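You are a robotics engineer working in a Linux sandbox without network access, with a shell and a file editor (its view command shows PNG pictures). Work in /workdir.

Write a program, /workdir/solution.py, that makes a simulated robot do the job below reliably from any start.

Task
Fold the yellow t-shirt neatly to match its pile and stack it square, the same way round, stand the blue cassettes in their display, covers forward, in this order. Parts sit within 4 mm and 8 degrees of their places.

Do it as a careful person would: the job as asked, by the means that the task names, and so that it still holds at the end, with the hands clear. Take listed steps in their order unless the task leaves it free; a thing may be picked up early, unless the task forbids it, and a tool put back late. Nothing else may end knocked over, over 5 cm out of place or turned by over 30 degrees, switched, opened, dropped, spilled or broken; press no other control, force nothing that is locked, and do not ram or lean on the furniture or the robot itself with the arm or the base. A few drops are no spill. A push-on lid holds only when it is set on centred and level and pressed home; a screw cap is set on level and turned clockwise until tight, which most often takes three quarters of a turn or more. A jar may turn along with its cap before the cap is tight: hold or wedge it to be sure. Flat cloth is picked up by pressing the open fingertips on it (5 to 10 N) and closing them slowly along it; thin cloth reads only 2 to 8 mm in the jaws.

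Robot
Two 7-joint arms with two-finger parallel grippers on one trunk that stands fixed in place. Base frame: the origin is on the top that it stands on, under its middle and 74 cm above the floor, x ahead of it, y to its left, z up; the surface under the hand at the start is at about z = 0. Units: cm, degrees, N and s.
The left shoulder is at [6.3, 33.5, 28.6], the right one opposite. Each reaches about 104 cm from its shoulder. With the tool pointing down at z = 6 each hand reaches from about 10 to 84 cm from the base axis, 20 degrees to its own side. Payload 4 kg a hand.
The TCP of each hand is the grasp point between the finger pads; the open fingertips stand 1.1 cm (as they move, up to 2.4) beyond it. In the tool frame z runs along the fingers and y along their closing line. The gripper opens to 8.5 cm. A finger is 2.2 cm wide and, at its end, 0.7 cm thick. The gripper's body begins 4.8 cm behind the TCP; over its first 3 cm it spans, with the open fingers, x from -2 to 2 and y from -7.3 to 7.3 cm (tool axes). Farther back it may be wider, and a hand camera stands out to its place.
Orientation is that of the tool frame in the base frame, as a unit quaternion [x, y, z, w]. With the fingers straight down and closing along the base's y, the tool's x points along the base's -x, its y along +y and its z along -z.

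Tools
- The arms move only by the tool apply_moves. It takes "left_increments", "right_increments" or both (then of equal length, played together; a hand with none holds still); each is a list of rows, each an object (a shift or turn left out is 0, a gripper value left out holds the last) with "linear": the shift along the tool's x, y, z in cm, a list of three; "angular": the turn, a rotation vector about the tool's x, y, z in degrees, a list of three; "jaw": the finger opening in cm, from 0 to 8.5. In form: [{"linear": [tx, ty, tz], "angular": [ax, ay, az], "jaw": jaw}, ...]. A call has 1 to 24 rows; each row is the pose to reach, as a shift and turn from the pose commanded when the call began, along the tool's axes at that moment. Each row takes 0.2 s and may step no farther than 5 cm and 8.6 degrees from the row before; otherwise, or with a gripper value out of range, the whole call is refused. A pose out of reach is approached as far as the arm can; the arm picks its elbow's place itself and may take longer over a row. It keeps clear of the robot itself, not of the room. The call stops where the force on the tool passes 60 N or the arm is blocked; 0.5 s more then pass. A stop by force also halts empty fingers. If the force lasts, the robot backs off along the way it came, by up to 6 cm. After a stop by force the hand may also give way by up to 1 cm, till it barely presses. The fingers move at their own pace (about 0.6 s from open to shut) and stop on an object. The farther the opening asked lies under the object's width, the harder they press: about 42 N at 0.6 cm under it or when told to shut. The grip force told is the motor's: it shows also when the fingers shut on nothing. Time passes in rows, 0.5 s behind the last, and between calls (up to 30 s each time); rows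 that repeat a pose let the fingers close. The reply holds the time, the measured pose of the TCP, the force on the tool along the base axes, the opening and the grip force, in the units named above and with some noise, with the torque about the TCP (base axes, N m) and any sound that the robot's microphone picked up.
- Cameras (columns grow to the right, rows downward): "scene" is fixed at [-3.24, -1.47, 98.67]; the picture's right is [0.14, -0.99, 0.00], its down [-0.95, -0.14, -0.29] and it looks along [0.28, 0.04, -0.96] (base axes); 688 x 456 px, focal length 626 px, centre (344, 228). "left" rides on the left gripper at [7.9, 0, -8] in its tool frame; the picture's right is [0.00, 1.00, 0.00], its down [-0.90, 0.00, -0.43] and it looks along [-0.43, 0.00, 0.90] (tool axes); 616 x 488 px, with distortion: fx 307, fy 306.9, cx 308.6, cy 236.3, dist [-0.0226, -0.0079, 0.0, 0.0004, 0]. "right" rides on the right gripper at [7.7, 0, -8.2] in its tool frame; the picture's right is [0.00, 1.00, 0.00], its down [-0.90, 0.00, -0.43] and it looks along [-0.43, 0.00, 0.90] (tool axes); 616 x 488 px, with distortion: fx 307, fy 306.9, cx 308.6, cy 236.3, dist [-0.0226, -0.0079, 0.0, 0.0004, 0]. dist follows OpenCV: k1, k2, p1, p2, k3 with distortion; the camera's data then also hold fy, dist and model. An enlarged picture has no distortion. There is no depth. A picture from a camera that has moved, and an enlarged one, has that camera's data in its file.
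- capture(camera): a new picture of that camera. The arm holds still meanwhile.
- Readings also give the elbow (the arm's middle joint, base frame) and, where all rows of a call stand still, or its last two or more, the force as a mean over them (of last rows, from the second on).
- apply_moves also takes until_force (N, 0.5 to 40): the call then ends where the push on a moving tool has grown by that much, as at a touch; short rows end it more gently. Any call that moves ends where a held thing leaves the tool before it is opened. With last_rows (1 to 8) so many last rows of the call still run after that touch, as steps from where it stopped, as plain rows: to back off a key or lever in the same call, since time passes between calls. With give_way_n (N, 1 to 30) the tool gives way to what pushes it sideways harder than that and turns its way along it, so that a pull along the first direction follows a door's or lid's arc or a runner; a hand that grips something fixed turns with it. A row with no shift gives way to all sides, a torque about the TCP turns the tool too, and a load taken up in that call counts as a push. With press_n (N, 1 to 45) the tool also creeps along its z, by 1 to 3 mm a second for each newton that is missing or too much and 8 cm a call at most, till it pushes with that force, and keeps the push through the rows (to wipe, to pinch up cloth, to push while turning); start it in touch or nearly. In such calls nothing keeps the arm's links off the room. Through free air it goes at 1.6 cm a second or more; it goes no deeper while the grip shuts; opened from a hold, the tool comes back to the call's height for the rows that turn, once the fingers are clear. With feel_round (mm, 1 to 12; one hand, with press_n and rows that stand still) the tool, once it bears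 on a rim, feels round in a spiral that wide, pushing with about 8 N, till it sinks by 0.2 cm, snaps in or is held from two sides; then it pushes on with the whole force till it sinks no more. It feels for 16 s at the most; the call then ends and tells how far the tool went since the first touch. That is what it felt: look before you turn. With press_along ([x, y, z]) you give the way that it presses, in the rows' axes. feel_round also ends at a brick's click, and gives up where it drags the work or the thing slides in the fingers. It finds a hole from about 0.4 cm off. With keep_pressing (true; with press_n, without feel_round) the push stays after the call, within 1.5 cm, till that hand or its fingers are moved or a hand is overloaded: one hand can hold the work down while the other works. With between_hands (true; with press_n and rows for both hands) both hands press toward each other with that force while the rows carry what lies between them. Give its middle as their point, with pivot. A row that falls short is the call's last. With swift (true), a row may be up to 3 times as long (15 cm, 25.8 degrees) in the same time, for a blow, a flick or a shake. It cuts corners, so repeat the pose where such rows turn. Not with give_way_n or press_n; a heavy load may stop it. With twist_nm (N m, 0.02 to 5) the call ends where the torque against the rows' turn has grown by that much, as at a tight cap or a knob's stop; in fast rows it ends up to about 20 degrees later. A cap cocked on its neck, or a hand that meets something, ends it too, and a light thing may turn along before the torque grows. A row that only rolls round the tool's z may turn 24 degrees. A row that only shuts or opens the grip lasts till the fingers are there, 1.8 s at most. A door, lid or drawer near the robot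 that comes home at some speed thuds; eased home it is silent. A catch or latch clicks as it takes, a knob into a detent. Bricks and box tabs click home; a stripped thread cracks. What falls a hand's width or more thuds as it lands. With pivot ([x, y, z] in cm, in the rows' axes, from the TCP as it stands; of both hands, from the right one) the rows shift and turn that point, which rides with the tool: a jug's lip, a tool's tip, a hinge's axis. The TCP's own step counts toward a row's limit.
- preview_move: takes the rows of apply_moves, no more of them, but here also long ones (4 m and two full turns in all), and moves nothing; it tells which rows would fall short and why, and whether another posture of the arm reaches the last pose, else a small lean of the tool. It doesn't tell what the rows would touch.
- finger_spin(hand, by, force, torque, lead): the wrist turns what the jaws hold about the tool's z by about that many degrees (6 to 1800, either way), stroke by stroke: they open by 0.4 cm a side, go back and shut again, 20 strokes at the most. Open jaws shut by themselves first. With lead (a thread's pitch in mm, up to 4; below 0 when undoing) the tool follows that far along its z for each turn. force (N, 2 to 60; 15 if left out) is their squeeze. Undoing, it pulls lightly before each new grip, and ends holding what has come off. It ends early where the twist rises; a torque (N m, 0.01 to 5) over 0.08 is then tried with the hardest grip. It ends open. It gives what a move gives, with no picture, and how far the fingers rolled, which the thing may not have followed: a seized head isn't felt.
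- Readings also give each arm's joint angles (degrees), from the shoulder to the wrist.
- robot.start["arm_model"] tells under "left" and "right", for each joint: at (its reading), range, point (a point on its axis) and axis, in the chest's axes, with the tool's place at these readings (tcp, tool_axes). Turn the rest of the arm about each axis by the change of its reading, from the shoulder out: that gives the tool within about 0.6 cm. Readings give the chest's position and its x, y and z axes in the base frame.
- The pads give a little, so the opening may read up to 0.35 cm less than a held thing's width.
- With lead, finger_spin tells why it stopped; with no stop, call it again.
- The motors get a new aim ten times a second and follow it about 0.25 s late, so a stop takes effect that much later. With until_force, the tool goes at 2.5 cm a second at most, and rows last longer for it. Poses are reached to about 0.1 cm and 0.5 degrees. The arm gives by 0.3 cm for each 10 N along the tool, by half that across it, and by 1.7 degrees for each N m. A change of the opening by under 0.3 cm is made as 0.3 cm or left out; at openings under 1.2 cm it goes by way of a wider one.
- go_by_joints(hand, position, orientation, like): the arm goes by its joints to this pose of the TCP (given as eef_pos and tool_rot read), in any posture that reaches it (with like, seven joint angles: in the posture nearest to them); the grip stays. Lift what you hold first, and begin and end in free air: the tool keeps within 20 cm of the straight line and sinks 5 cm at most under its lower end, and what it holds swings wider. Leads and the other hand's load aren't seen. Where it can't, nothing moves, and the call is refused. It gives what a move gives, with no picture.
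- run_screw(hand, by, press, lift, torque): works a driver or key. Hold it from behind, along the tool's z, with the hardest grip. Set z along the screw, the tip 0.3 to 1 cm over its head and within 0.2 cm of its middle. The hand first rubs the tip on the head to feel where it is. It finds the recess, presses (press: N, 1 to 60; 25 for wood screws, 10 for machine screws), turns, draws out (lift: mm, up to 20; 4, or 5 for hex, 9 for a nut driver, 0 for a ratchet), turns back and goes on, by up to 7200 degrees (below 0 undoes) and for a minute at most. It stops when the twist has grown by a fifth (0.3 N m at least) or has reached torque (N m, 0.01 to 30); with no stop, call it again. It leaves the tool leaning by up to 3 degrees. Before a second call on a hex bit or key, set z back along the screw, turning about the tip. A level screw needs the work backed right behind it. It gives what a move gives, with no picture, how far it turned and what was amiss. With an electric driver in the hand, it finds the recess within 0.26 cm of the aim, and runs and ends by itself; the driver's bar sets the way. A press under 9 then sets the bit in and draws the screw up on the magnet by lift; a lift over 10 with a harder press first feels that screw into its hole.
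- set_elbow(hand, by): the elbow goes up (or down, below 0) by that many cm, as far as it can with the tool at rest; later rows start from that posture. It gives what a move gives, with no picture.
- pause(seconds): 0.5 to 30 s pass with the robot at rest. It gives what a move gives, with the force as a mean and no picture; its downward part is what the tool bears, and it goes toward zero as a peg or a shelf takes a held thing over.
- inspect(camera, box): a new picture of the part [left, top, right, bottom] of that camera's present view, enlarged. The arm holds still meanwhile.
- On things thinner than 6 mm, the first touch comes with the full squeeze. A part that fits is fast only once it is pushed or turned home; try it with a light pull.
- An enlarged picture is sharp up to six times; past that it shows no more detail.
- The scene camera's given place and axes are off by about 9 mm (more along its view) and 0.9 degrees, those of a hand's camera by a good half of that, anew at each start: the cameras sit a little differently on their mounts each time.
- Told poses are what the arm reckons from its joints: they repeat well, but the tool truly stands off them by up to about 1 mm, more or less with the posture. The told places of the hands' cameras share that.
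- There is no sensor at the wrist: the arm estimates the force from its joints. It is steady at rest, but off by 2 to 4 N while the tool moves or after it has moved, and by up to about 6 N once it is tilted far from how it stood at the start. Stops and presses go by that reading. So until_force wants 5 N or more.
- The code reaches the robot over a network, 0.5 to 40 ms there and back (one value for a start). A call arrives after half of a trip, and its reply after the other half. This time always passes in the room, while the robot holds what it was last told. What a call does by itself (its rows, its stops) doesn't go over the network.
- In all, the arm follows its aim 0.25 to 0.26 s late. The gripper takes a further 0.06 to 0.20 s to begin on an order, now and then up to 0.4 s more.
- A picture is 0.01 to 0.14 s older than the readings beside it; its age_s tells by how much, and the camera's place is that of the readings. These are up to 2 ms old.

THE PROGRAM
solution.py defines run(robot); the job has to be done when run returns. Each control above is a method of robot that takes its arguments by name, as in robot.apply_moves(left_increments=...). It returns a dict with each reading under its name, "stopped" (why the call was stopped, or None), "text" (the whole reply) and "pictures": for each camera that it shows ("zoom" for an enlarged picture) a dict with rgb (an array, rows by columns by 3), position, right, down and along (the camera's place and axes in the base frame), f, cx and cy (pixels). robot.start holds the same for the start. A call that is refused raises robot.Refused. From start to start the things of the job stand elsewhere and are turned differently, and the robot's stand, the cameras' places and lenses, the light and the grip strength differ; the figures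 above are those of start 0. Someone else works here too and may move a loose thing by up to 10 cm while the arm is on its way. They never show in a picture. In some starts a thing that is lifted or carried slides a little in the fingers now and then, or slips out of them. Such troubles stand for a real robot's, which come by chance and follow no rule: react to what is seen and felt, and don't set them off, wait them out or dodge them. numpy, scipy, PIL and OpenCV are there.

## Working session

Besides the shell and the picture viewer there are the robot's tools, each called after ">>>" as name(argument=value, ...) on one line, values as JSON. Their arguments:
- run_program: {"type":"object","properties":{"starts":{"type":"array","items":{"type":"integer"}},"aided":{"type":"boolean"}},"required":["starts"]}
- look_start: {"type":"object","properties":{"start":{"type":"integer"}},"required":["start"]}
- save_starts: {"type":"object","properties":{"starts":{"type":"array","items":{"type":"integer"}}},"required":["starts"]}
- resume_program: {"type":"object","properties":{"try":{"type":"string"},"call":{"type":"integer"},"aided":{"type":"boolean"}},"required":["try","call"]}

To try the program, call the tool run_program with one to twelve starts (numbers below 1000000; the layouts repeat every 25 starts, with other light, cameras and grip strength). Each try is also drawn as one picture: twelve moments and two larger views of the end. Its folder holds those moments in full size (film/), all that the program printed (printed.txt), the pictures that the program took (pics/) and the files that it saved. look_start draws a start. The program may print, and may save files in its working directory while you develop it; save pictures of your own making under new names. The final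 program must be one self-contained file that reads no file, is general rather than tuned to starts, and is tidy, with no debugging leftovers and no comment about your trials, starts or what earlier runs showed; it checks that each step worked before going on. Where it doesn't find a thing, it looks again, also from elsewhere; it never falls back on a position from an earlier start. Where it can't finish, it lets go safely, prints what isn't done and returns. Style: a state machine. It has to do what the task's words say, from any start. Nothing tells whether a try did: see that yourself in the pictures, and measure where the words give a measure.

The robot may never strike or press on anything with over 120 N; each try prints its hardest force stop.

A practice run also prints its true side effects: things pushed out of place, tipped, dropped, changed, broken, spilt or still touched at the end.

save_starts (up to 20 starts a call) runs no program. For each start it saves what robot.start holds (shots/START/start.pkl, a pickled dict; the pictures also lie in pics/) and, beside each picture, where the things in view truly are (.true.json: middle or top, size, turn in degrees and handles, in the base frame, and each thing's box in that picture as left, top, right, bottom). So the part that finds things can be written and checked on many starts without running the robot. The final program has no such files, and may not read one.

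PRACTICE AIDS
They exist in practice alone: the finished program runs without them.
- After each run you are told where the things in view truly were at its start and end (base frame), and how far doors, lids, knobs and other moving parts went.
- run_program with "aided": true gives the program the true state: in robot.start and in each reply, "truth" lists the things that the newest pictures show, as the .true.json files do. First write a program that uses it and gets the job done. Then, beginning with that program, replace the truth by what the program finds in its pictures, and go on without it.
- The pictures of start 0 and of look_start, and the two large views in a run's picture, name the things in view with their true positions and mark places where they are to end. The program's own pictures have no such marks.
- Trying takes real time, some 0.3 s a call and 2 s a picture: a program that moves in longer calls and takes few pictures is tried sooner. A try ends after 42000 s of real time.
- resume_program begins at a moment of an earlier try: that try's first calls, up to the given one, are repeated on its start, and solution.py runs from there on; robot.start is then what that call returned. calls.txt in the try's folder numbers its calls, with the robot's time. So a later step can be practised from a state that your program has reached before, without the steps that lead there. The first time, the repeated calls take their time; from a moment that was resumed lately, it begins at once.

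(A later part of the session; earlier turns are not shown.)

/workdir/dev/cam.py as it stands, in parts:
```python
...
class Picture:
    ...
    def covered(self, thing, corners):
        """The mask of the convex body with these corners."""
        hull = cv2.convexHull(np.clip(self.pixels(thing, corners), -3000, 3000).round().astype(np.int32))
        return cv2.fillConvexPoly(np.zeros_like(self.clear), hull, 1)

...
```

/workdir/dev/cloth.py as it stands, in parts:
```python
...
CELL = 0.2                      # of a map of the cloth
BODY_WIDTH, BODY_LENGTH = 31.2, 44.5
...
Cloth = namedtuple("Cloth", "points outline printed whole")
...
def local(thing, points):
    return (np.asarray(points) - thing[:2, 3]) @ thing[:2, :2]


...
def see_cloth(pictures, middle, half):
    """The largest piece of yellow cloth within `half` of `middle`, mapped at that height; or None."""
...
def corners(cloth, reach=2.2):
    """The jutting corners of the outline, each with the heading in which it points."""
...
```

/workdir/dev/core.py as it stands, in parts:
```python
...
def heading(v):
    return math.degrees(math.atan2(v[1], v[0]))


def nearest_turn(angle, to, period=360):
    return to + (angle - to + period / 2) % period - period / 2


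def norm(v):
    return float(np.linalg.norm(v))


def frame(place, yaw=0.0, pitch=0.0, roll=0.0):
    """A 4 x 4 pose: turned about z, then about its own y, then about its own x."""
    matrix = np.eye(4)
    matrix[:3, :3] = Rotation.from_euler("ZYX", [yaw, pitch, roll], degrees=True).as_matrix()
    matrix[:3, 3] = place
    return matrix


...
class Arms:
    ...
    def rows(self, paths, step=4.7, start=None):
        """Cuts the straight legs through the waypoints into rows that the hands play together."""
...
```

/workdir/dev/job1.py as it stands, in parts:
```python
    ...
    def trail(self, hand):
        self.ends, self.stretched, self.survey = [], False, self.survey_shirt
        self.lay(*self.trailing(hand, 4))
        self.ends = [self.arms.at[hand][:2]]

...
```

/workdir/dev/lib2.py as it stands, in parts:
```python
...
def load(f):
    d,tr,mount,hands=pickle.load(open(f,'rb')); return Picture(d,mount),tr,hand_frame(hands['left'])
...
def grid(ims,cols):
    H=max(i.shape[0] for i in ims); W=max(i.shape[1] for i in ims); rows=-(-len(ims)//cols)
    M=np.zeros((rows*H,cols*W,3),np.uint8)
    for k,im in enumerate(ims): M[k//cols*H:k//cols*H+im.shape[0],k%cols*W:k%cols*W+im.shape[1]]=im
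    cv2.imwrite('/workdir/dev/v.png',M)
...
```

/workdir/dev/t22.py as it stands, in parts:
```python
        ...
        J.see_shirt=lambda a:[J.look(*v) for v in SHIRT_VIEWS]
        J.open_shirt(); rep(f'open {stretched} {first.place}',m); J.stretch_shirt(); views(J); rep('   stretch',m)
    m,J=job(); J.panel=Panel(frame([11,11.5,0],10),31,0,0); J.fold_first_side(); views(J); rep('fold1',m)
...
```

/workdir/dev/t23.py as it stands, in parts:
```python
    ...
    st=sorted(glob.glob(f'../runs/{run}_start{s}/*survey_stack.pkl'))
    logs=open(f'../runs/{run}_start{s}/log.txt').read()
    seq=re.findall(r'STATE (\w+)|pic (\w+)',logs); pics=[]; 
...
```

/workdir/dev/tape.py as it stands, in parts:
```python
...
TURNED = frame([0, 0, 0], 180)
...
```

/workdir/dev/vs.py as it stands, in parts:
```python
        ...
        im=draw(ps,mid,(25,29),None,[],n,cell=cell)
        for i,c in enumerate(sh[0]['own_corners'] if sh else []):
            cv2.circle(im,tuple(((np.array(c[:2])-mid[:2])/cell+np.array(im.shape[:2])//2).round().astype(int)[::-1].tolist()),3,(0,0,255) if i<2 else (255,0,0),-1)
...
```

View /workdir/dev/v.png

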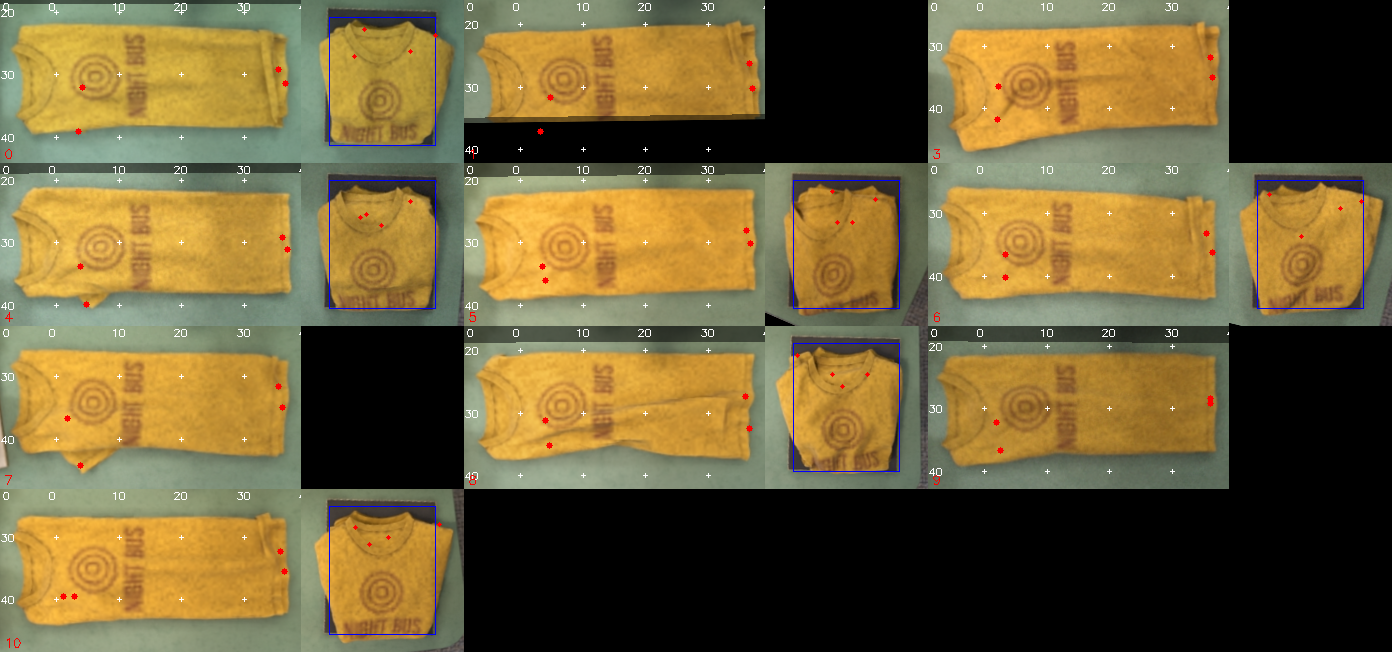

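```bash
cd /workdir/dev; cat > t27.py <<'E'
# builds surveys.pkl: (name, cloth, true hem corners, release ends, previous state)
from lib2 import *
out=[]
for d in sorted(glob.glob('../runs/01[67]_start*')+glob.glob('../runs/020_start*')):
    prev=None; state=None; ends=[]; last=None; pics=[]
    def flush():
        if state=='survey_shirt' and pics and len(out)<900 and int(pics[0].split('_')[0])<70:
            L=[load(f'{d}/{n}.pkl') for n in pics if glob.glob(f'{d}/{n}.pkl')]
            if not L: return
            for p,_,_ in L: p.clear&=1-p.covered(frame([29,56,0]),[(x,y,z) for x in(-14,14) for y in(-13,13) for z in(0,5.5)])
            c=see_cloth([l[0] for l in L],(29,16,0.4),(34,56)); sh=[t for t in L[0][1] or [] if 'kids' in t['name']]
            if c and sh: out.append((d[-11:].replace('_start',':')+' '+pics[0][:2],tuple(c),np.array(sh[0]['own_corners']),ends if prev=='stretch_shirt' else [],prev))
    for l in open(d+'/log.txt'):
        if l.startswith('STATE'):
            flush(); prev,state,pics=state,l.split()[1],[]
            if last: ends=[np.array(eval(m)[:2]) for m in re.findall(r' [lr] (\[[^]]*\])',last)]
            if len(out)>400: break
        elif l.startswith('  pic'): pics.append(l.split()[1])
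        elif l.startswith('  .'): last=l
    flush()
pickle.dump(out,open('surveys.pkl','wb')); print(len(out))
E
time python3 t27.py; cat > t28.py <<'E'
from lib2 import *
S=pickle.load(open('surveys.pkl','rb'))
for name,c,tr,ends,prev in S:
    c=Cloth(*c); rows=[]
    for first,second in itertools.permutations(corners(c,3),2):
        chord=second.place-first.place; line=c.outline
        between=np.roll(line,-first.index,axis=0)[:(second.index-first.index)%len(line)+1]
        hem=frame([*(first.place+second.place)/2,0],heading(chord)+90); hem=hem if np.median(local(hem,c.points)[:,0])>0 else hem@TURNED
        bow=abs(local(hem,between)[:,0]).max()
        cost=abs(norm(chord)-BODY_WIDTH+0.7)+2*bow+(abs(first.angle-90)+abs(second.angle-90))/40
        if cost<8 and norm(chord)>BODY_WIDTH-3.5:
            err=min(max(norm(first.place-tr[a,:2]),norm(second.place-tr[1-a,:2])) for a in(0,1))
            pr=np.sort(local(hem,c.printed)[:,0]); near=pr[125] if len(pr)>125 else 99
            ang=abs(nearest_turn(heading(np.mean(ends,axis=0)-hem[:2,3])-heading(hem[:2,0]),0)) if len(ends)==2 else -1
            rows.append(f"{'OK ' if err<3.5 else 'BAD'} c{cost:.1f} w{norm(chord):.1f} p{near:.0f} a{ang:.0f}")
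    if rows or (norm(tr[0]-tr[1])>27): print(name,prev[:6],'true %.0f'%norm(tr[0]-tr[1]),' | '.join(rows))
E
python3 t28.py
```

```text
193
/016:0 15 open_s true 28 BAD c7.6 w29.6 p11 a-1 | OK  c3.6 w29.7 p17 a-1
/016:0 18 spread true 27 OK  c3.3 w29.2 p22 a-1
016:17 13 open_s true 30 OK  c3.8 w30.3 p19 a-1 | BAD c7.3 w33.8 p2 a-1
016:17 17 spread true 31 OK  c1.9 w30.5 p23 a-1
016:19 16 open_s true 28 OK  c2.8 w29.7 p16 a-1
016:19 19 spread true 28 OK  c3.9 w29.6 p21 a-1
016:19 22 spread true 28 OK  c2.5 w29.5 p22 a-1
016:19 25 spread true 28 OK  c3.7 w29.2 p21 a-1
016:19 28 spread true 28 OK  c3.3 w28.8 p22 a-1
016:19 31 spread true 27 OK  c4.4 w28.1 p22 a-1
016:19 37 spread true 27 OK  c4.9 w27.9 p21 a-1
/016:2 14 open_s true 29 OK  c3.3 w29.9 p23 a-1 | BAD c5.8 w30.3 p17 a-1
/016:2 18 spread true 29 OK  c2.3 w30.0 p21 a-1
/016:2 22 let_go true 24 BAD c6.3 w31.8 p13 a-1
/016:2 30 spread true 23 BAD c7.0 w31.7 p12 a-1
/016:2 32 let_go true 23 BAD c7.1 w31.9 p12 a-1
/016:2 34 let_go true 23 BAD c7.1 w32.1 p12 a-1
/016:3 13 open_s true 30 OK  c4.5 w30.4 p23 a-1
/016:3 17 spread true 29 OK  c3.2 w30.0 p23 a-1
/016:3 22 open_s true 27 BAD c5.1 w29.7 p3 a-1
/016:3 26 open_s true 27 BAD c6.4 w32.2 p99 a-1
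/016:3 28 spread true 30 
/016:4 14 open_s true 29 OK  c2.6 w29.8 p16 a-1 | BAD c6.9 w30.5 p5 a-1
/016:4 18 spread true 30 OK  c3.3 w30.0 p22 a-1
/016:6 13 open_s true 31 OK  c4.2 w31.0 p24 a-1 | BAD c5.6 w30.0 p2 a-1
/016:6 15 spread true 30 OK  c3.0 w30.0 p23 a-1
/017:0 12 open_s true 30 OK  c2.9 w29.8 p17 a-1 | BAD c6.0 w28.1 p14 a-1
/017:0 15 spread true 29 OK  c4.2 w28.9 p99 a-1
/017:0 24 open_s true 31 BAD c7.3 w29.2 p14 a-1 | BAD c3.7 w30.7 p18 a-1 | OK  c2.7 w31.5 p26 a-1
/017:0 27 spread true 30 OK  c5.3 w29.9 p22 a-1
/017:0 38 open_s true 24 BAD c5.1 w30.6 p2 a-1
/017:1 13 open_s true 29 OK  c4.4 w30.1 p21 a-1
/017:1 17 spread true 29 BAD c7.8 w30.5 p9 a-1 | OK  c5.0 w30.1 p22 a-1
017:10 14 open_s true 31 OK  c4.5 w31.0 p22 a-1
017:10 18 spread true 30 OK  c2.8 w30.6 p23 a-1
017:10 29 open_s true 24 BAD c5.3 w32.7 p3 a-1
017:10 34 open_s true 24 BAD c3.8 w30.0 p99 a-1
017:11 13 open_s true 28 OK  c3.0 w29.6 p17 a-1 | BAD c4.2 w30.0 p12 a-1
017:11 17 spread true 28 OK  c4.3 w29.1 p23 a-1
017:11 23 open_s true 8 BAD c6.9 w30.1 p13 a-1 | BAD c6.2 w31.3 p2 a-1
017:11 28 open_s true 12 BAD c6.3 w33.1 p4 a-1
017:11 33 open_s true 18 BAD c6.6 w33.3 p17 a-1
/017:2 13 open_s true 30 OK  c4.4 w30.0 p21 a-1 | BAD c7.8 w34.3 p1 a-1
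/017:2 17 spread true 30 BAD c7.9 w31.1 p10 a-1 | OK  c4.5 w29.7 p22 a-1
/017:2 28 open_s true 24 BAD c4.6 w28.8 p99 a-1
/017:2 33 open_s true 7 BAD c5.6 w27.8 p99 a-1
/017:3 14 open_s true 29 OK  c4.7 w29.5 p15 a-1
/017:3 18 spread true 29 OK  c4.1 w29.5 p22 a-1
/017:4 14 open_s true 28 OK  c3.1 w29.5 p16 a-1 | BAD c6.6 w30.9 p5 a-1 | BAD c6.9 w30.1 p12 a-1
/017:4 18 spread true 29 OK  c3.5 w29.2 p22 a-1
/017:4 36 open_s true 23 BAD c7.5 w29.7 p6 a-1
/017:5 12 open_s true 29 OK  c3.0 w29.6 p16 a-1 | BAD c8.0 w28.4 p14 a-1
/017:5 15 spread true 31 OK  c2.0 w30.7 p22 a-1
/017:6 13 open_s true 30 OK  c4.0 w30.1 p22 a-1 | BAD c4.7 w30.6 p2 a-1
/017:6 15 spread true 30 OK  c2.5 w30.3 p23 a-1
/017:6 26 open_s true 19 BAD c7.1 w29.6 p99 a-1
/017:6 29 open_s true 24 BAD c5.4 w30.7 p99 a-1
/017:7 13 open_s true 31 OK  c4.2 w31.1 p25 a-1
/017:7 15 spread true 30 OK  c2.2 w30.6 p23 a-1
/017:7 24 let_go true 25 BAD c6.2 w30.1 p6 a-1 | BAD c7.8 w33.9 p19 a-1
/017:7 33 open_s true 27 BAD c7.3 w29.6 p99 a-1
/017:7 38 open_s true 28 
/017:8 12 open_s true 29 OK  c3.1 w29.7 p17 a-1 | BAD c7.9 w31.9 p4 a-1 | BAD c4.0 w29.8 p12 a-1
/017:8 16 spread true 29 OK  c2.8 w29.7 p22 a-1
/017:8 28 open_s true 26 BAD c4.1 w29.3 p99 a-1
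/017:8 31 spread true 26 OK  c6.8 w27.8 p21 a-1
/017:8 36 open_s true 22 BAD c7.9 w32.4 p4 a-1 | BAD c7.9 w31.4 p6 a-1
/017:8 41 open_s true 17 BAD c5.2 w31.3 p99 a-1
/017:9 15 open_s true 29 OK  c3.3 w30.1 p18 a-1 | BAD c5.0 w29.8 p12 a-1
/017:9 19 spread true 28 OK  c3.5 w29.2 p22 a-1
020:12 14 stretc true 30 OK  c3.2 w30.3 p17 a3 | BAD c6.0 w31.5 p8 a48 | BAD c5.5 w30.8 p11 a40
020:12 17 spread true 30 OK  c2.8 w29.8 p22 a-1
020:12 35 stretc true 30 BAD c5.4 w28.3 p99 a45 | BAD c3.9 w29.8 p99 a39
020:13 13 stretc true 31 OK  c4.9 w30.5 p15 a8
020:13 17 stretc true 32 OK  c4.4 w31.7 p13 a11
020:13 23 stretc true 29 OK  c6.0 w29.2 p20 a15 | BAD c5.7 w31.8 p8 a41 | BAD c4.4 w29.4 p8 a1
020:13 27 spread true 28 OK  c4.1 w28.9 p21 a-1
020:14 13 stretc true 30 OK  c3.0 w30.0 p15 a4 | BAD c4.7 w30.4 p9 a48
020:14 16 spread true 30 BAD c8.0 w30.7 p10 a-1 | OK  c2.4 w30.0 p22 a-1
020:14 33 stretc true 25 BAD c7.0 w32.1 p99 a69
020:15 15 stretc true 31 OK  c5.4 w29.6 p19 a8
020:15 17 stretc true 24 BAD c6.2 w29.8 p99 a11
020:15 22 stretc true 25 BAD c6.3 w30.1 p13 a19
020:15 25 stretc true 28 
020:16 15 stretc true 30 OK  c2.9 w30.8 p16 a2 | BAD c3.8 w31.2 p11 a48 | BAD c7.2 w30.7 p12 a44
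020:16 18 spread true 30 OK  c1.9 w30.0 p22 a-1
020:17 13 stretc true 31 OK  c5.2 w31.4 p13 a7
020:17 16 spread true 30 OK  c3.1 w30.0 p4 a-1
020:17 24 stretc true 31 OK  c2.0 w31.2 p99 a4 | BAD c4.7 w28.7 p99 a43
020:17 28 spread true 31 OK  c1.4 w30.5 p99 a-1
020:17 32 stretc true 25 BAD c6.7 w28.2 p12 a8
020:18 14 stretc true 31 OK  c6.4 w30.8 p19 a11 | BAD c7.8 w31.0 p5 a0
020:18 16 stretc true 24 BAD c7.6 w28.6 p99 a3
020:18 19 stretc true 30 OK  c5.1 w28.3 p11 a22
020:18 21 spread true 30 OK  c2.1 w30.7 p23 a-1
020:19 15 stretc true 31 OK  c3.2 w31.0 p16 a1 | BAD c3.7 w31.0 p10 a48 | BAD c7.9 w31.2 p11 a43
020:19 18 spread true 31 OK  c2.0 w30.3 p22 a-1
020:19 33 stretc true 4 BAD c3.8 w32.1 p99 a50
020:20 15 stretc true 30 OK  c3.6 w30.7 p16 a3 | BAD c3.5 w29.6 p10 a46 | BAD c5.5 w29.2 p13 a34
020:20 22 stretc true 30 BAD c4.9 w27.9 p12 a44 | OK  c3.0 w30.6 p21 a4
020:20 26 spread true 29 OK  c5.5 w30.6 p21 a-1
020:21 22 stretc true 25 BAD c6.8 w30.2 p99 a58
020:22 15 stretc true 29 OK  c2.7 w29.8 p16 a3
020:22 18 spread true 30 OK  c1.9 w29.8 p23 a-1
020:22 33 stretc true 19 BAD c6.9 w30.0 p0 a10
real	0m8.434s
user	0m7.188s
sys	0m2.140s
```

```bash
cd /workdir/dev; cat > t29.py <<'E'
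from lib2 import *
S=pickle.load(open('surveys.pkl','rb')); ims=[]
for name,c,tr,ends,prev in S:
    if not any(k in name for k in sys.argv[1:]): continue
    c=Cloth(*c); im=np.zeros((280,280,3),np.uint8); px=lambda q:(int((q[1]+10)/0.2),int((q[0]-4)/0.2))
    for q in c.points: cv2.circle(im,px(q),0,(0,160,200))
    for q in c.printed: cv2.circle(im,px(q),0,(255,0,0))
    for k in corners(c,3): cv2.circle(im,px(k.place),3,(255,255,255)); cv2.putText(im,'%.0f'%k.angle,px(k.place),0,0.4,(255,255,255))
    for i,q in enumerate(tr): cv2.circle(im,px(q),2,(0,0,255) if i<2 else (255,255,0),-1)
    cv2.putText(im,name,(2,12),0,0.4,(0,255,0)); ims.append(im)
grid(ims,5)
E
python3 t29.py "020:12 35" "020:17 16" "020:18 14" "020:13 23" "020:15 25" "020:15 15" "016:3 28" "020:17 28" "020:20 26" "017:8 31"
```

```text
(no output)
```

View /workdir/dev/v.png

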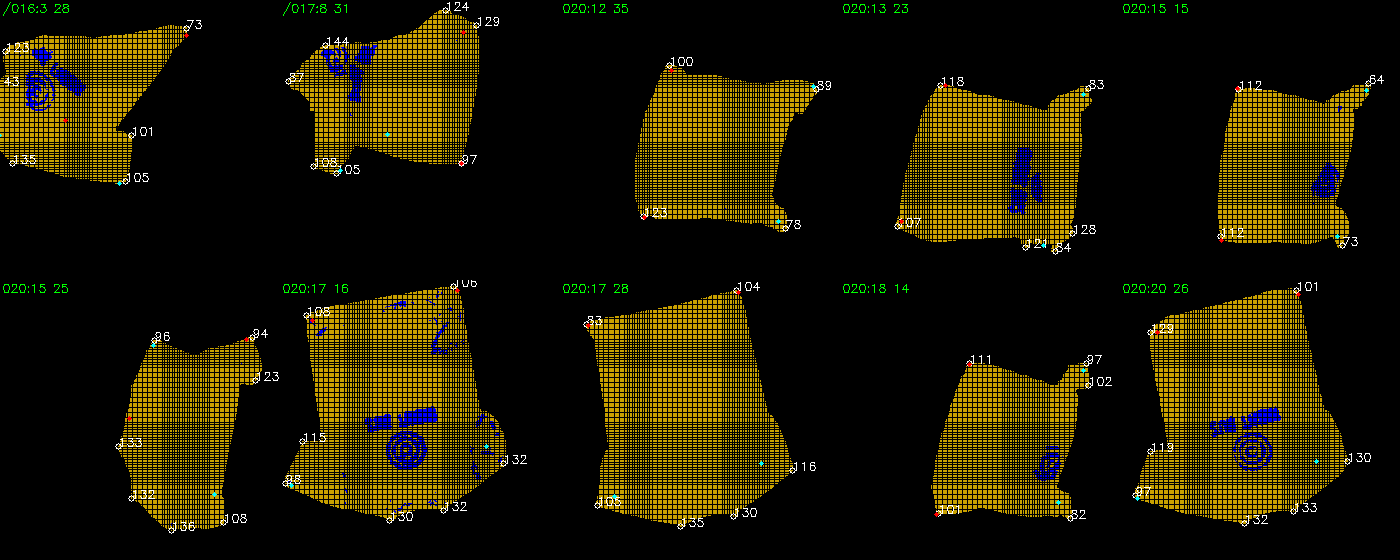

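```bash
cd /workdir/dev; sed -i "s/ends if prev=='stretch_shirt' else \[\]/ends if prev in('stretch_shirt','open_shirt') else []/" t27.py; python3 t27.py; cat > t28.py <<'E'
from lib2 import *
S=pickle.load(open('surveys.pkl','rb')); D=[]
for name,c,tr,ends,prev in S:
    c=Cloth(*c); rows=[]
    for first,second in itertools.permutations(corners(c,3),2):
        chord=second.place-first.place; line=c.outline
        between=np.roll(line,-first.index,axis=0)[:(second.index-first.index)%len(line)+1]
        hem=frame([*(first.place+second.place)/2,0],heading(chord)+90); hem=hem if np.median(local(hem,c.points)[:,0])>0 else hem@TURNED
        b=local(hem,between)[:,0]
        if abs(b).max()<6 and 26<norm(chord)<35:
            err=min(max(norm(first.place-tr[a,:2]),norm(second.place-tr[1-a,:2])) for a in(0,1))
            pr=np.sort(local(hem,c.printed)[:,0]); near=pr[125] if len(pr)>125 else 99
            ang=abs(nearest_turn(heading(np.mean(ends,axis=0)-hem[:2,3])-heading(hem[:2,0]),0)) if len(ends)==2 else 0
            L=local(hem,c.points); fill=((L[:,0]>2)&(L[:,0]<14)&(abs(L[:,1])<13)).sum()*CELL**2/(12*26)
            rows.append((err<3.5,norm(chord),max(0,-b.min()),max(0,b.max()),abs(first.angle-90)+abs(second.angle-90),near,ang,fill,len(c.points)*CELL**2))
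    D.append((name,prev,rows))
pickle.dump(D,open('hems.pkl','wb'))
def score(f,th,show=False):
    ok=miss=bad=0
    for name,prev,rows in D:
        best=min(rows,key=f,default=None); has=any(r[0] for r in rows)
        if best is not None and f(best)<th:
            ok+=best[0]; bad+=not best[0]
            if show and not best[0]: print('BAD',name,prev,round(f(best),1),np.array(best),has)
        elif has:
            miss+=1
            if show: r=[r for r in rows if r[0]][0]; print('MISS',name,prev,round(f(r),1),np.array(r))
    return int(ok),miss,bad
old=lambda r:abs(r[1]-30.5)+2*max(r[2],r[3])+r[4]/40+3*(r[5]<9)+9*(r[1]<27.7)
print(score(old,6))
for cb in(0.8,1.2):
  for th in(5,5.5,6,6.5):
    f=lambda r:abs(r[1]-30.3)+cb*r[2]+2*r[3]+r[4]/40+3*(r[5]<9)+max(0,r[6]-15)/6+20*(1-r[7])
    print(cb,th,score(f,th))
cb=1; score(f,5.5,True)
E
python3 t28.py
```

```text
193
(67, 12, 9)
0.8 5 (71, 12, 1)
0.8 5.5 (73, 10, 2)
0.8 6 (74, 9, 5)
0.8 6.5 (75, 7, 7)
1.2 5 (68, 15, 0)
1.2 5.5 (70, 13, 0)
1.2 6 (74, 9, 1)
1.2 6.5 (75, 8, 3)
MISS /016:2 24 spread_shirt 6.2 [   1.     26.21    0.77    0.48   15.39   20.03    0.      1.   1136.16]
MISS /016:3 22 open_shirt 12.1 [  1.    27.1    4.88   0.    37.    17.68  16.71   0.86 644.08]
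MISS /016:3 33 open_shirt 11.3 [  1.    26.82   2.88   0.    17.23  20.04  25.49   0.86 796.04]
MISS /017:2 28 open_shirt 10.0 [  1.    28.15   5.21   0.    30.54  99.    11.31   0.91 659.88]
MISS /017:2 39 open_shirt 10.3 [  1.    29.9    3.85   0.24  43.64  99.    15.02   0.77 543.68]
MISS /017:4 29 open_shirt 8.1 [  1.    26.76   1.64   0.23  27.35  99.    23.62   0.98 792.64]
MISS /017:7 24 let_go 8.3 [  1.    26.85   0.66   0.26  38.3   19.37   0.     0.87 521.76]
MISS /017:7 33 open_shirt 5.8 [  1.    26.27   0.7    0.01  22.87  99.     0.77   0.97 737.8 ]
MISS /017:8 28 open_shirt 9.0 [  1.    28.5    4.51   0.    23.23  99.    19.5    0.93 700.64]
MISS /017:8 31 spread_shirt 5.5 [  1.    27.76   1.44   0.04  46.06  21.25   0.     0.99 840.36]
MISS 020:15 29 stretch_shirt 7.8 [  1.    26.79   1.4    0.16  43.    99.    19.11   0.96 814.8 ]
```

```bash
cd /workdir/runs; for d in 020_start* 017_start*; do x=$(grep -E '^stack' $d/log.txt | head -1 | sed -E 's/([0-9]\.[0-9])[0-9]+/\1/g; s/ +/ /g'); [ -n "$x" ] && echo $d $x $(grep -E '^pile' $d/log.txt| head -1); done; for d in 020_start* 017_start*; do echo $d $(awk '/STATE/{s=$2; k=0} /^  \./{k++; if((s=="spread_shirt"||s=="fold_first_side"||s=="fold_second_side")&&k==3){printf "%s:", substr(s,1,7); for(i=1;i<=NF;i++) if($i~/^w[0-9]/) printf "%s ", $i}}' $d/log.txt | cut -c1-150); done
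```

```text
020_start12 stack -1.8 21.8 -9.0 12.7 [2.2 1.5 ] pile [ 39.73 60.46 -159.73] [18.61 22.65 0.27]
020_start14 stack -1.5 22.1 -9.5 11.5 [2.8 1.2] pile [ 44.21 57.58 177.55] [18.36 22.44 0.28]
020_start16 stack -2.6 21.7 -10.9 12.5 [1.9 1.4] pile [ 44.36 54.81 171.87] [18.44 22.69 0.28]
020_start18 stack -1.8 21.7 -11.3 10.0 [1.9 0.4] pile [ 33.55 59.63 -166.15] [18.49 22.53 0.3 ]
020_start19 stack -2.0 21.8 -10.7 10.2 [0.8 0.3] pile [ 34.07 60.3 -169.02] [18.53 22.4 0.29]
020_start20 stack -1.6 21.7 -9.6 11.8 [2.3 0.3] pile [ 44.52 49.62 170.94] [18.44 22.45 0.29]
020_start22 stack -1.3 21.9 -9.7 12.4 [3.8 1.9] pile [ 34.43 56.33 -175.17] [18.39 22.36 0.22]
017_start0 stack -0.5 21.9 -12.9 11.2 [2.7 0.4] pile [ 40.34 53.5 173.48] [18.4 22.53 0.26]
017_start10 stack -1.8 21.8 -12.9 11.9 [2.0 0.4] pile [ 44.59 55.34 173.39] [18.45 22.51 0.27]
017_start2 stack -0.3 22.8 -13.5 11.8 [3.4 0.1] pile [ 39.27 55.81 178.36] [18.4 22.55 0.39]
017_start4 stack -0.8 21.7 -10.2 11.5 [2.3 1.1] pile [ 37.36 57.03 -175.1 ] [18.46 22.5 0.26]
017_start5 stack -1.6 21.8 -9.5 11.1 [3.5 1.0] pile [ 41.79 60.53 -156.05] [18.52 22.76 0.31]
017_start6 stack -1.6 22.2 -13.1 12.6 [3.6 0.9] pile [ 38.32 57.59 -166.57] [18.56 22.53 0.29]
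017_start8 stack -0.7 21.7 -10.1 12.4 [4. 0.1] pile [ 42.29 57.51 178.36] [18.51 22.56 0.17]
020_start12 spread_:w0.32 w0.35 fold_fi:w0.32 w0.32 fold_se:w2.55 w2.49
020_start13 spread_:w0.43 w0.24 fold_fi:w0.32 w0.32
020_start14 spread_:w0.4 w0.28 fold_fi:w0.4 w0.4 fold_se:w2.52 w2.48
020_start15
020_start16 spread_:w0.25 w0.25 fold_fi:w0.25 w0.33 fold_se:w2.55 w2.52
020_start17 spread_:w0.32 w0.24 spread_:w0.24 w0.2
020_start18 spread_:w0.33 w0.33 fold_fi:w0.33 w0.36 fold_se:w2.52 w2.52
020_start19 spread_:w0.26 w0.26 fold_fi:w0.33 w0.26 fold_se:w2.57 w2.44 spread_:w0.23 w0.36
020_start20 spread_:w0.28 w0.23 fold_fi:w0.23 w0.28 fold_se:w2.48 w2.53
020_start21
020_start22 spread_:w0.21 w0.29 fold_fi:w0.36 w0.31 fold_se:w2.44 w2.55
020_start23
017_start0 spread_:w0.4 w0.29 spread_:w0.32 w0.19 fold_fi:w0.19 w0.32 fold_se:w2.48 w2.53
017_start1 spread_:w0.33 w0.26 fold_fi:w0.23 w0.33 fold_se:w2.51 w2.51
017_start10 spread_:w0.36 w0.27 fold_fi:w0.24 w0.33 fold_se:w2.43 w2.43
017_start11 spread_:w0.29 w0.29 fold_fi:w0.23 w0.36
017_start2 spread_:w0.33 w0.26 fold_fi:w0.23 w0.33 fold_se:w2.51 w2.57 spread_:w0.0 w0.17
017_start3 spread_:w0.32 w0.32 fold_fi:w0.19 w0.35 fold_se:w4.0
017_start4 spread_:w0.32 w0.28 fold_fi:w0.36 w0.36 fold_se:w2.56 w2.48
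017_start5 spread_:w0.24 w0.32 fold_fi:w0.36 w0.32 fold_se:w2.56 w2.48
017_start6 spread_:w0.31 w0.29 fold_fi:w0.17 w0.31 fold_se:w2.52 w2.47
017_start7 spread_:w0.27 w0.24 fold_fi:w0.24 w0.32 fold_se:w2.52 w2.52
017_start8 spread_:w0.28 w0.24 fold_fi:w0.32 w0.32 fold_se:w2.56 w2.52 spread_:w0.32 w0.24 spread_:w0.32 w0.32
017_start9 spread_:w0.23 w0.32 fold_fi:w0.36 w0.36 fold_se:w2.45 w2.56
```

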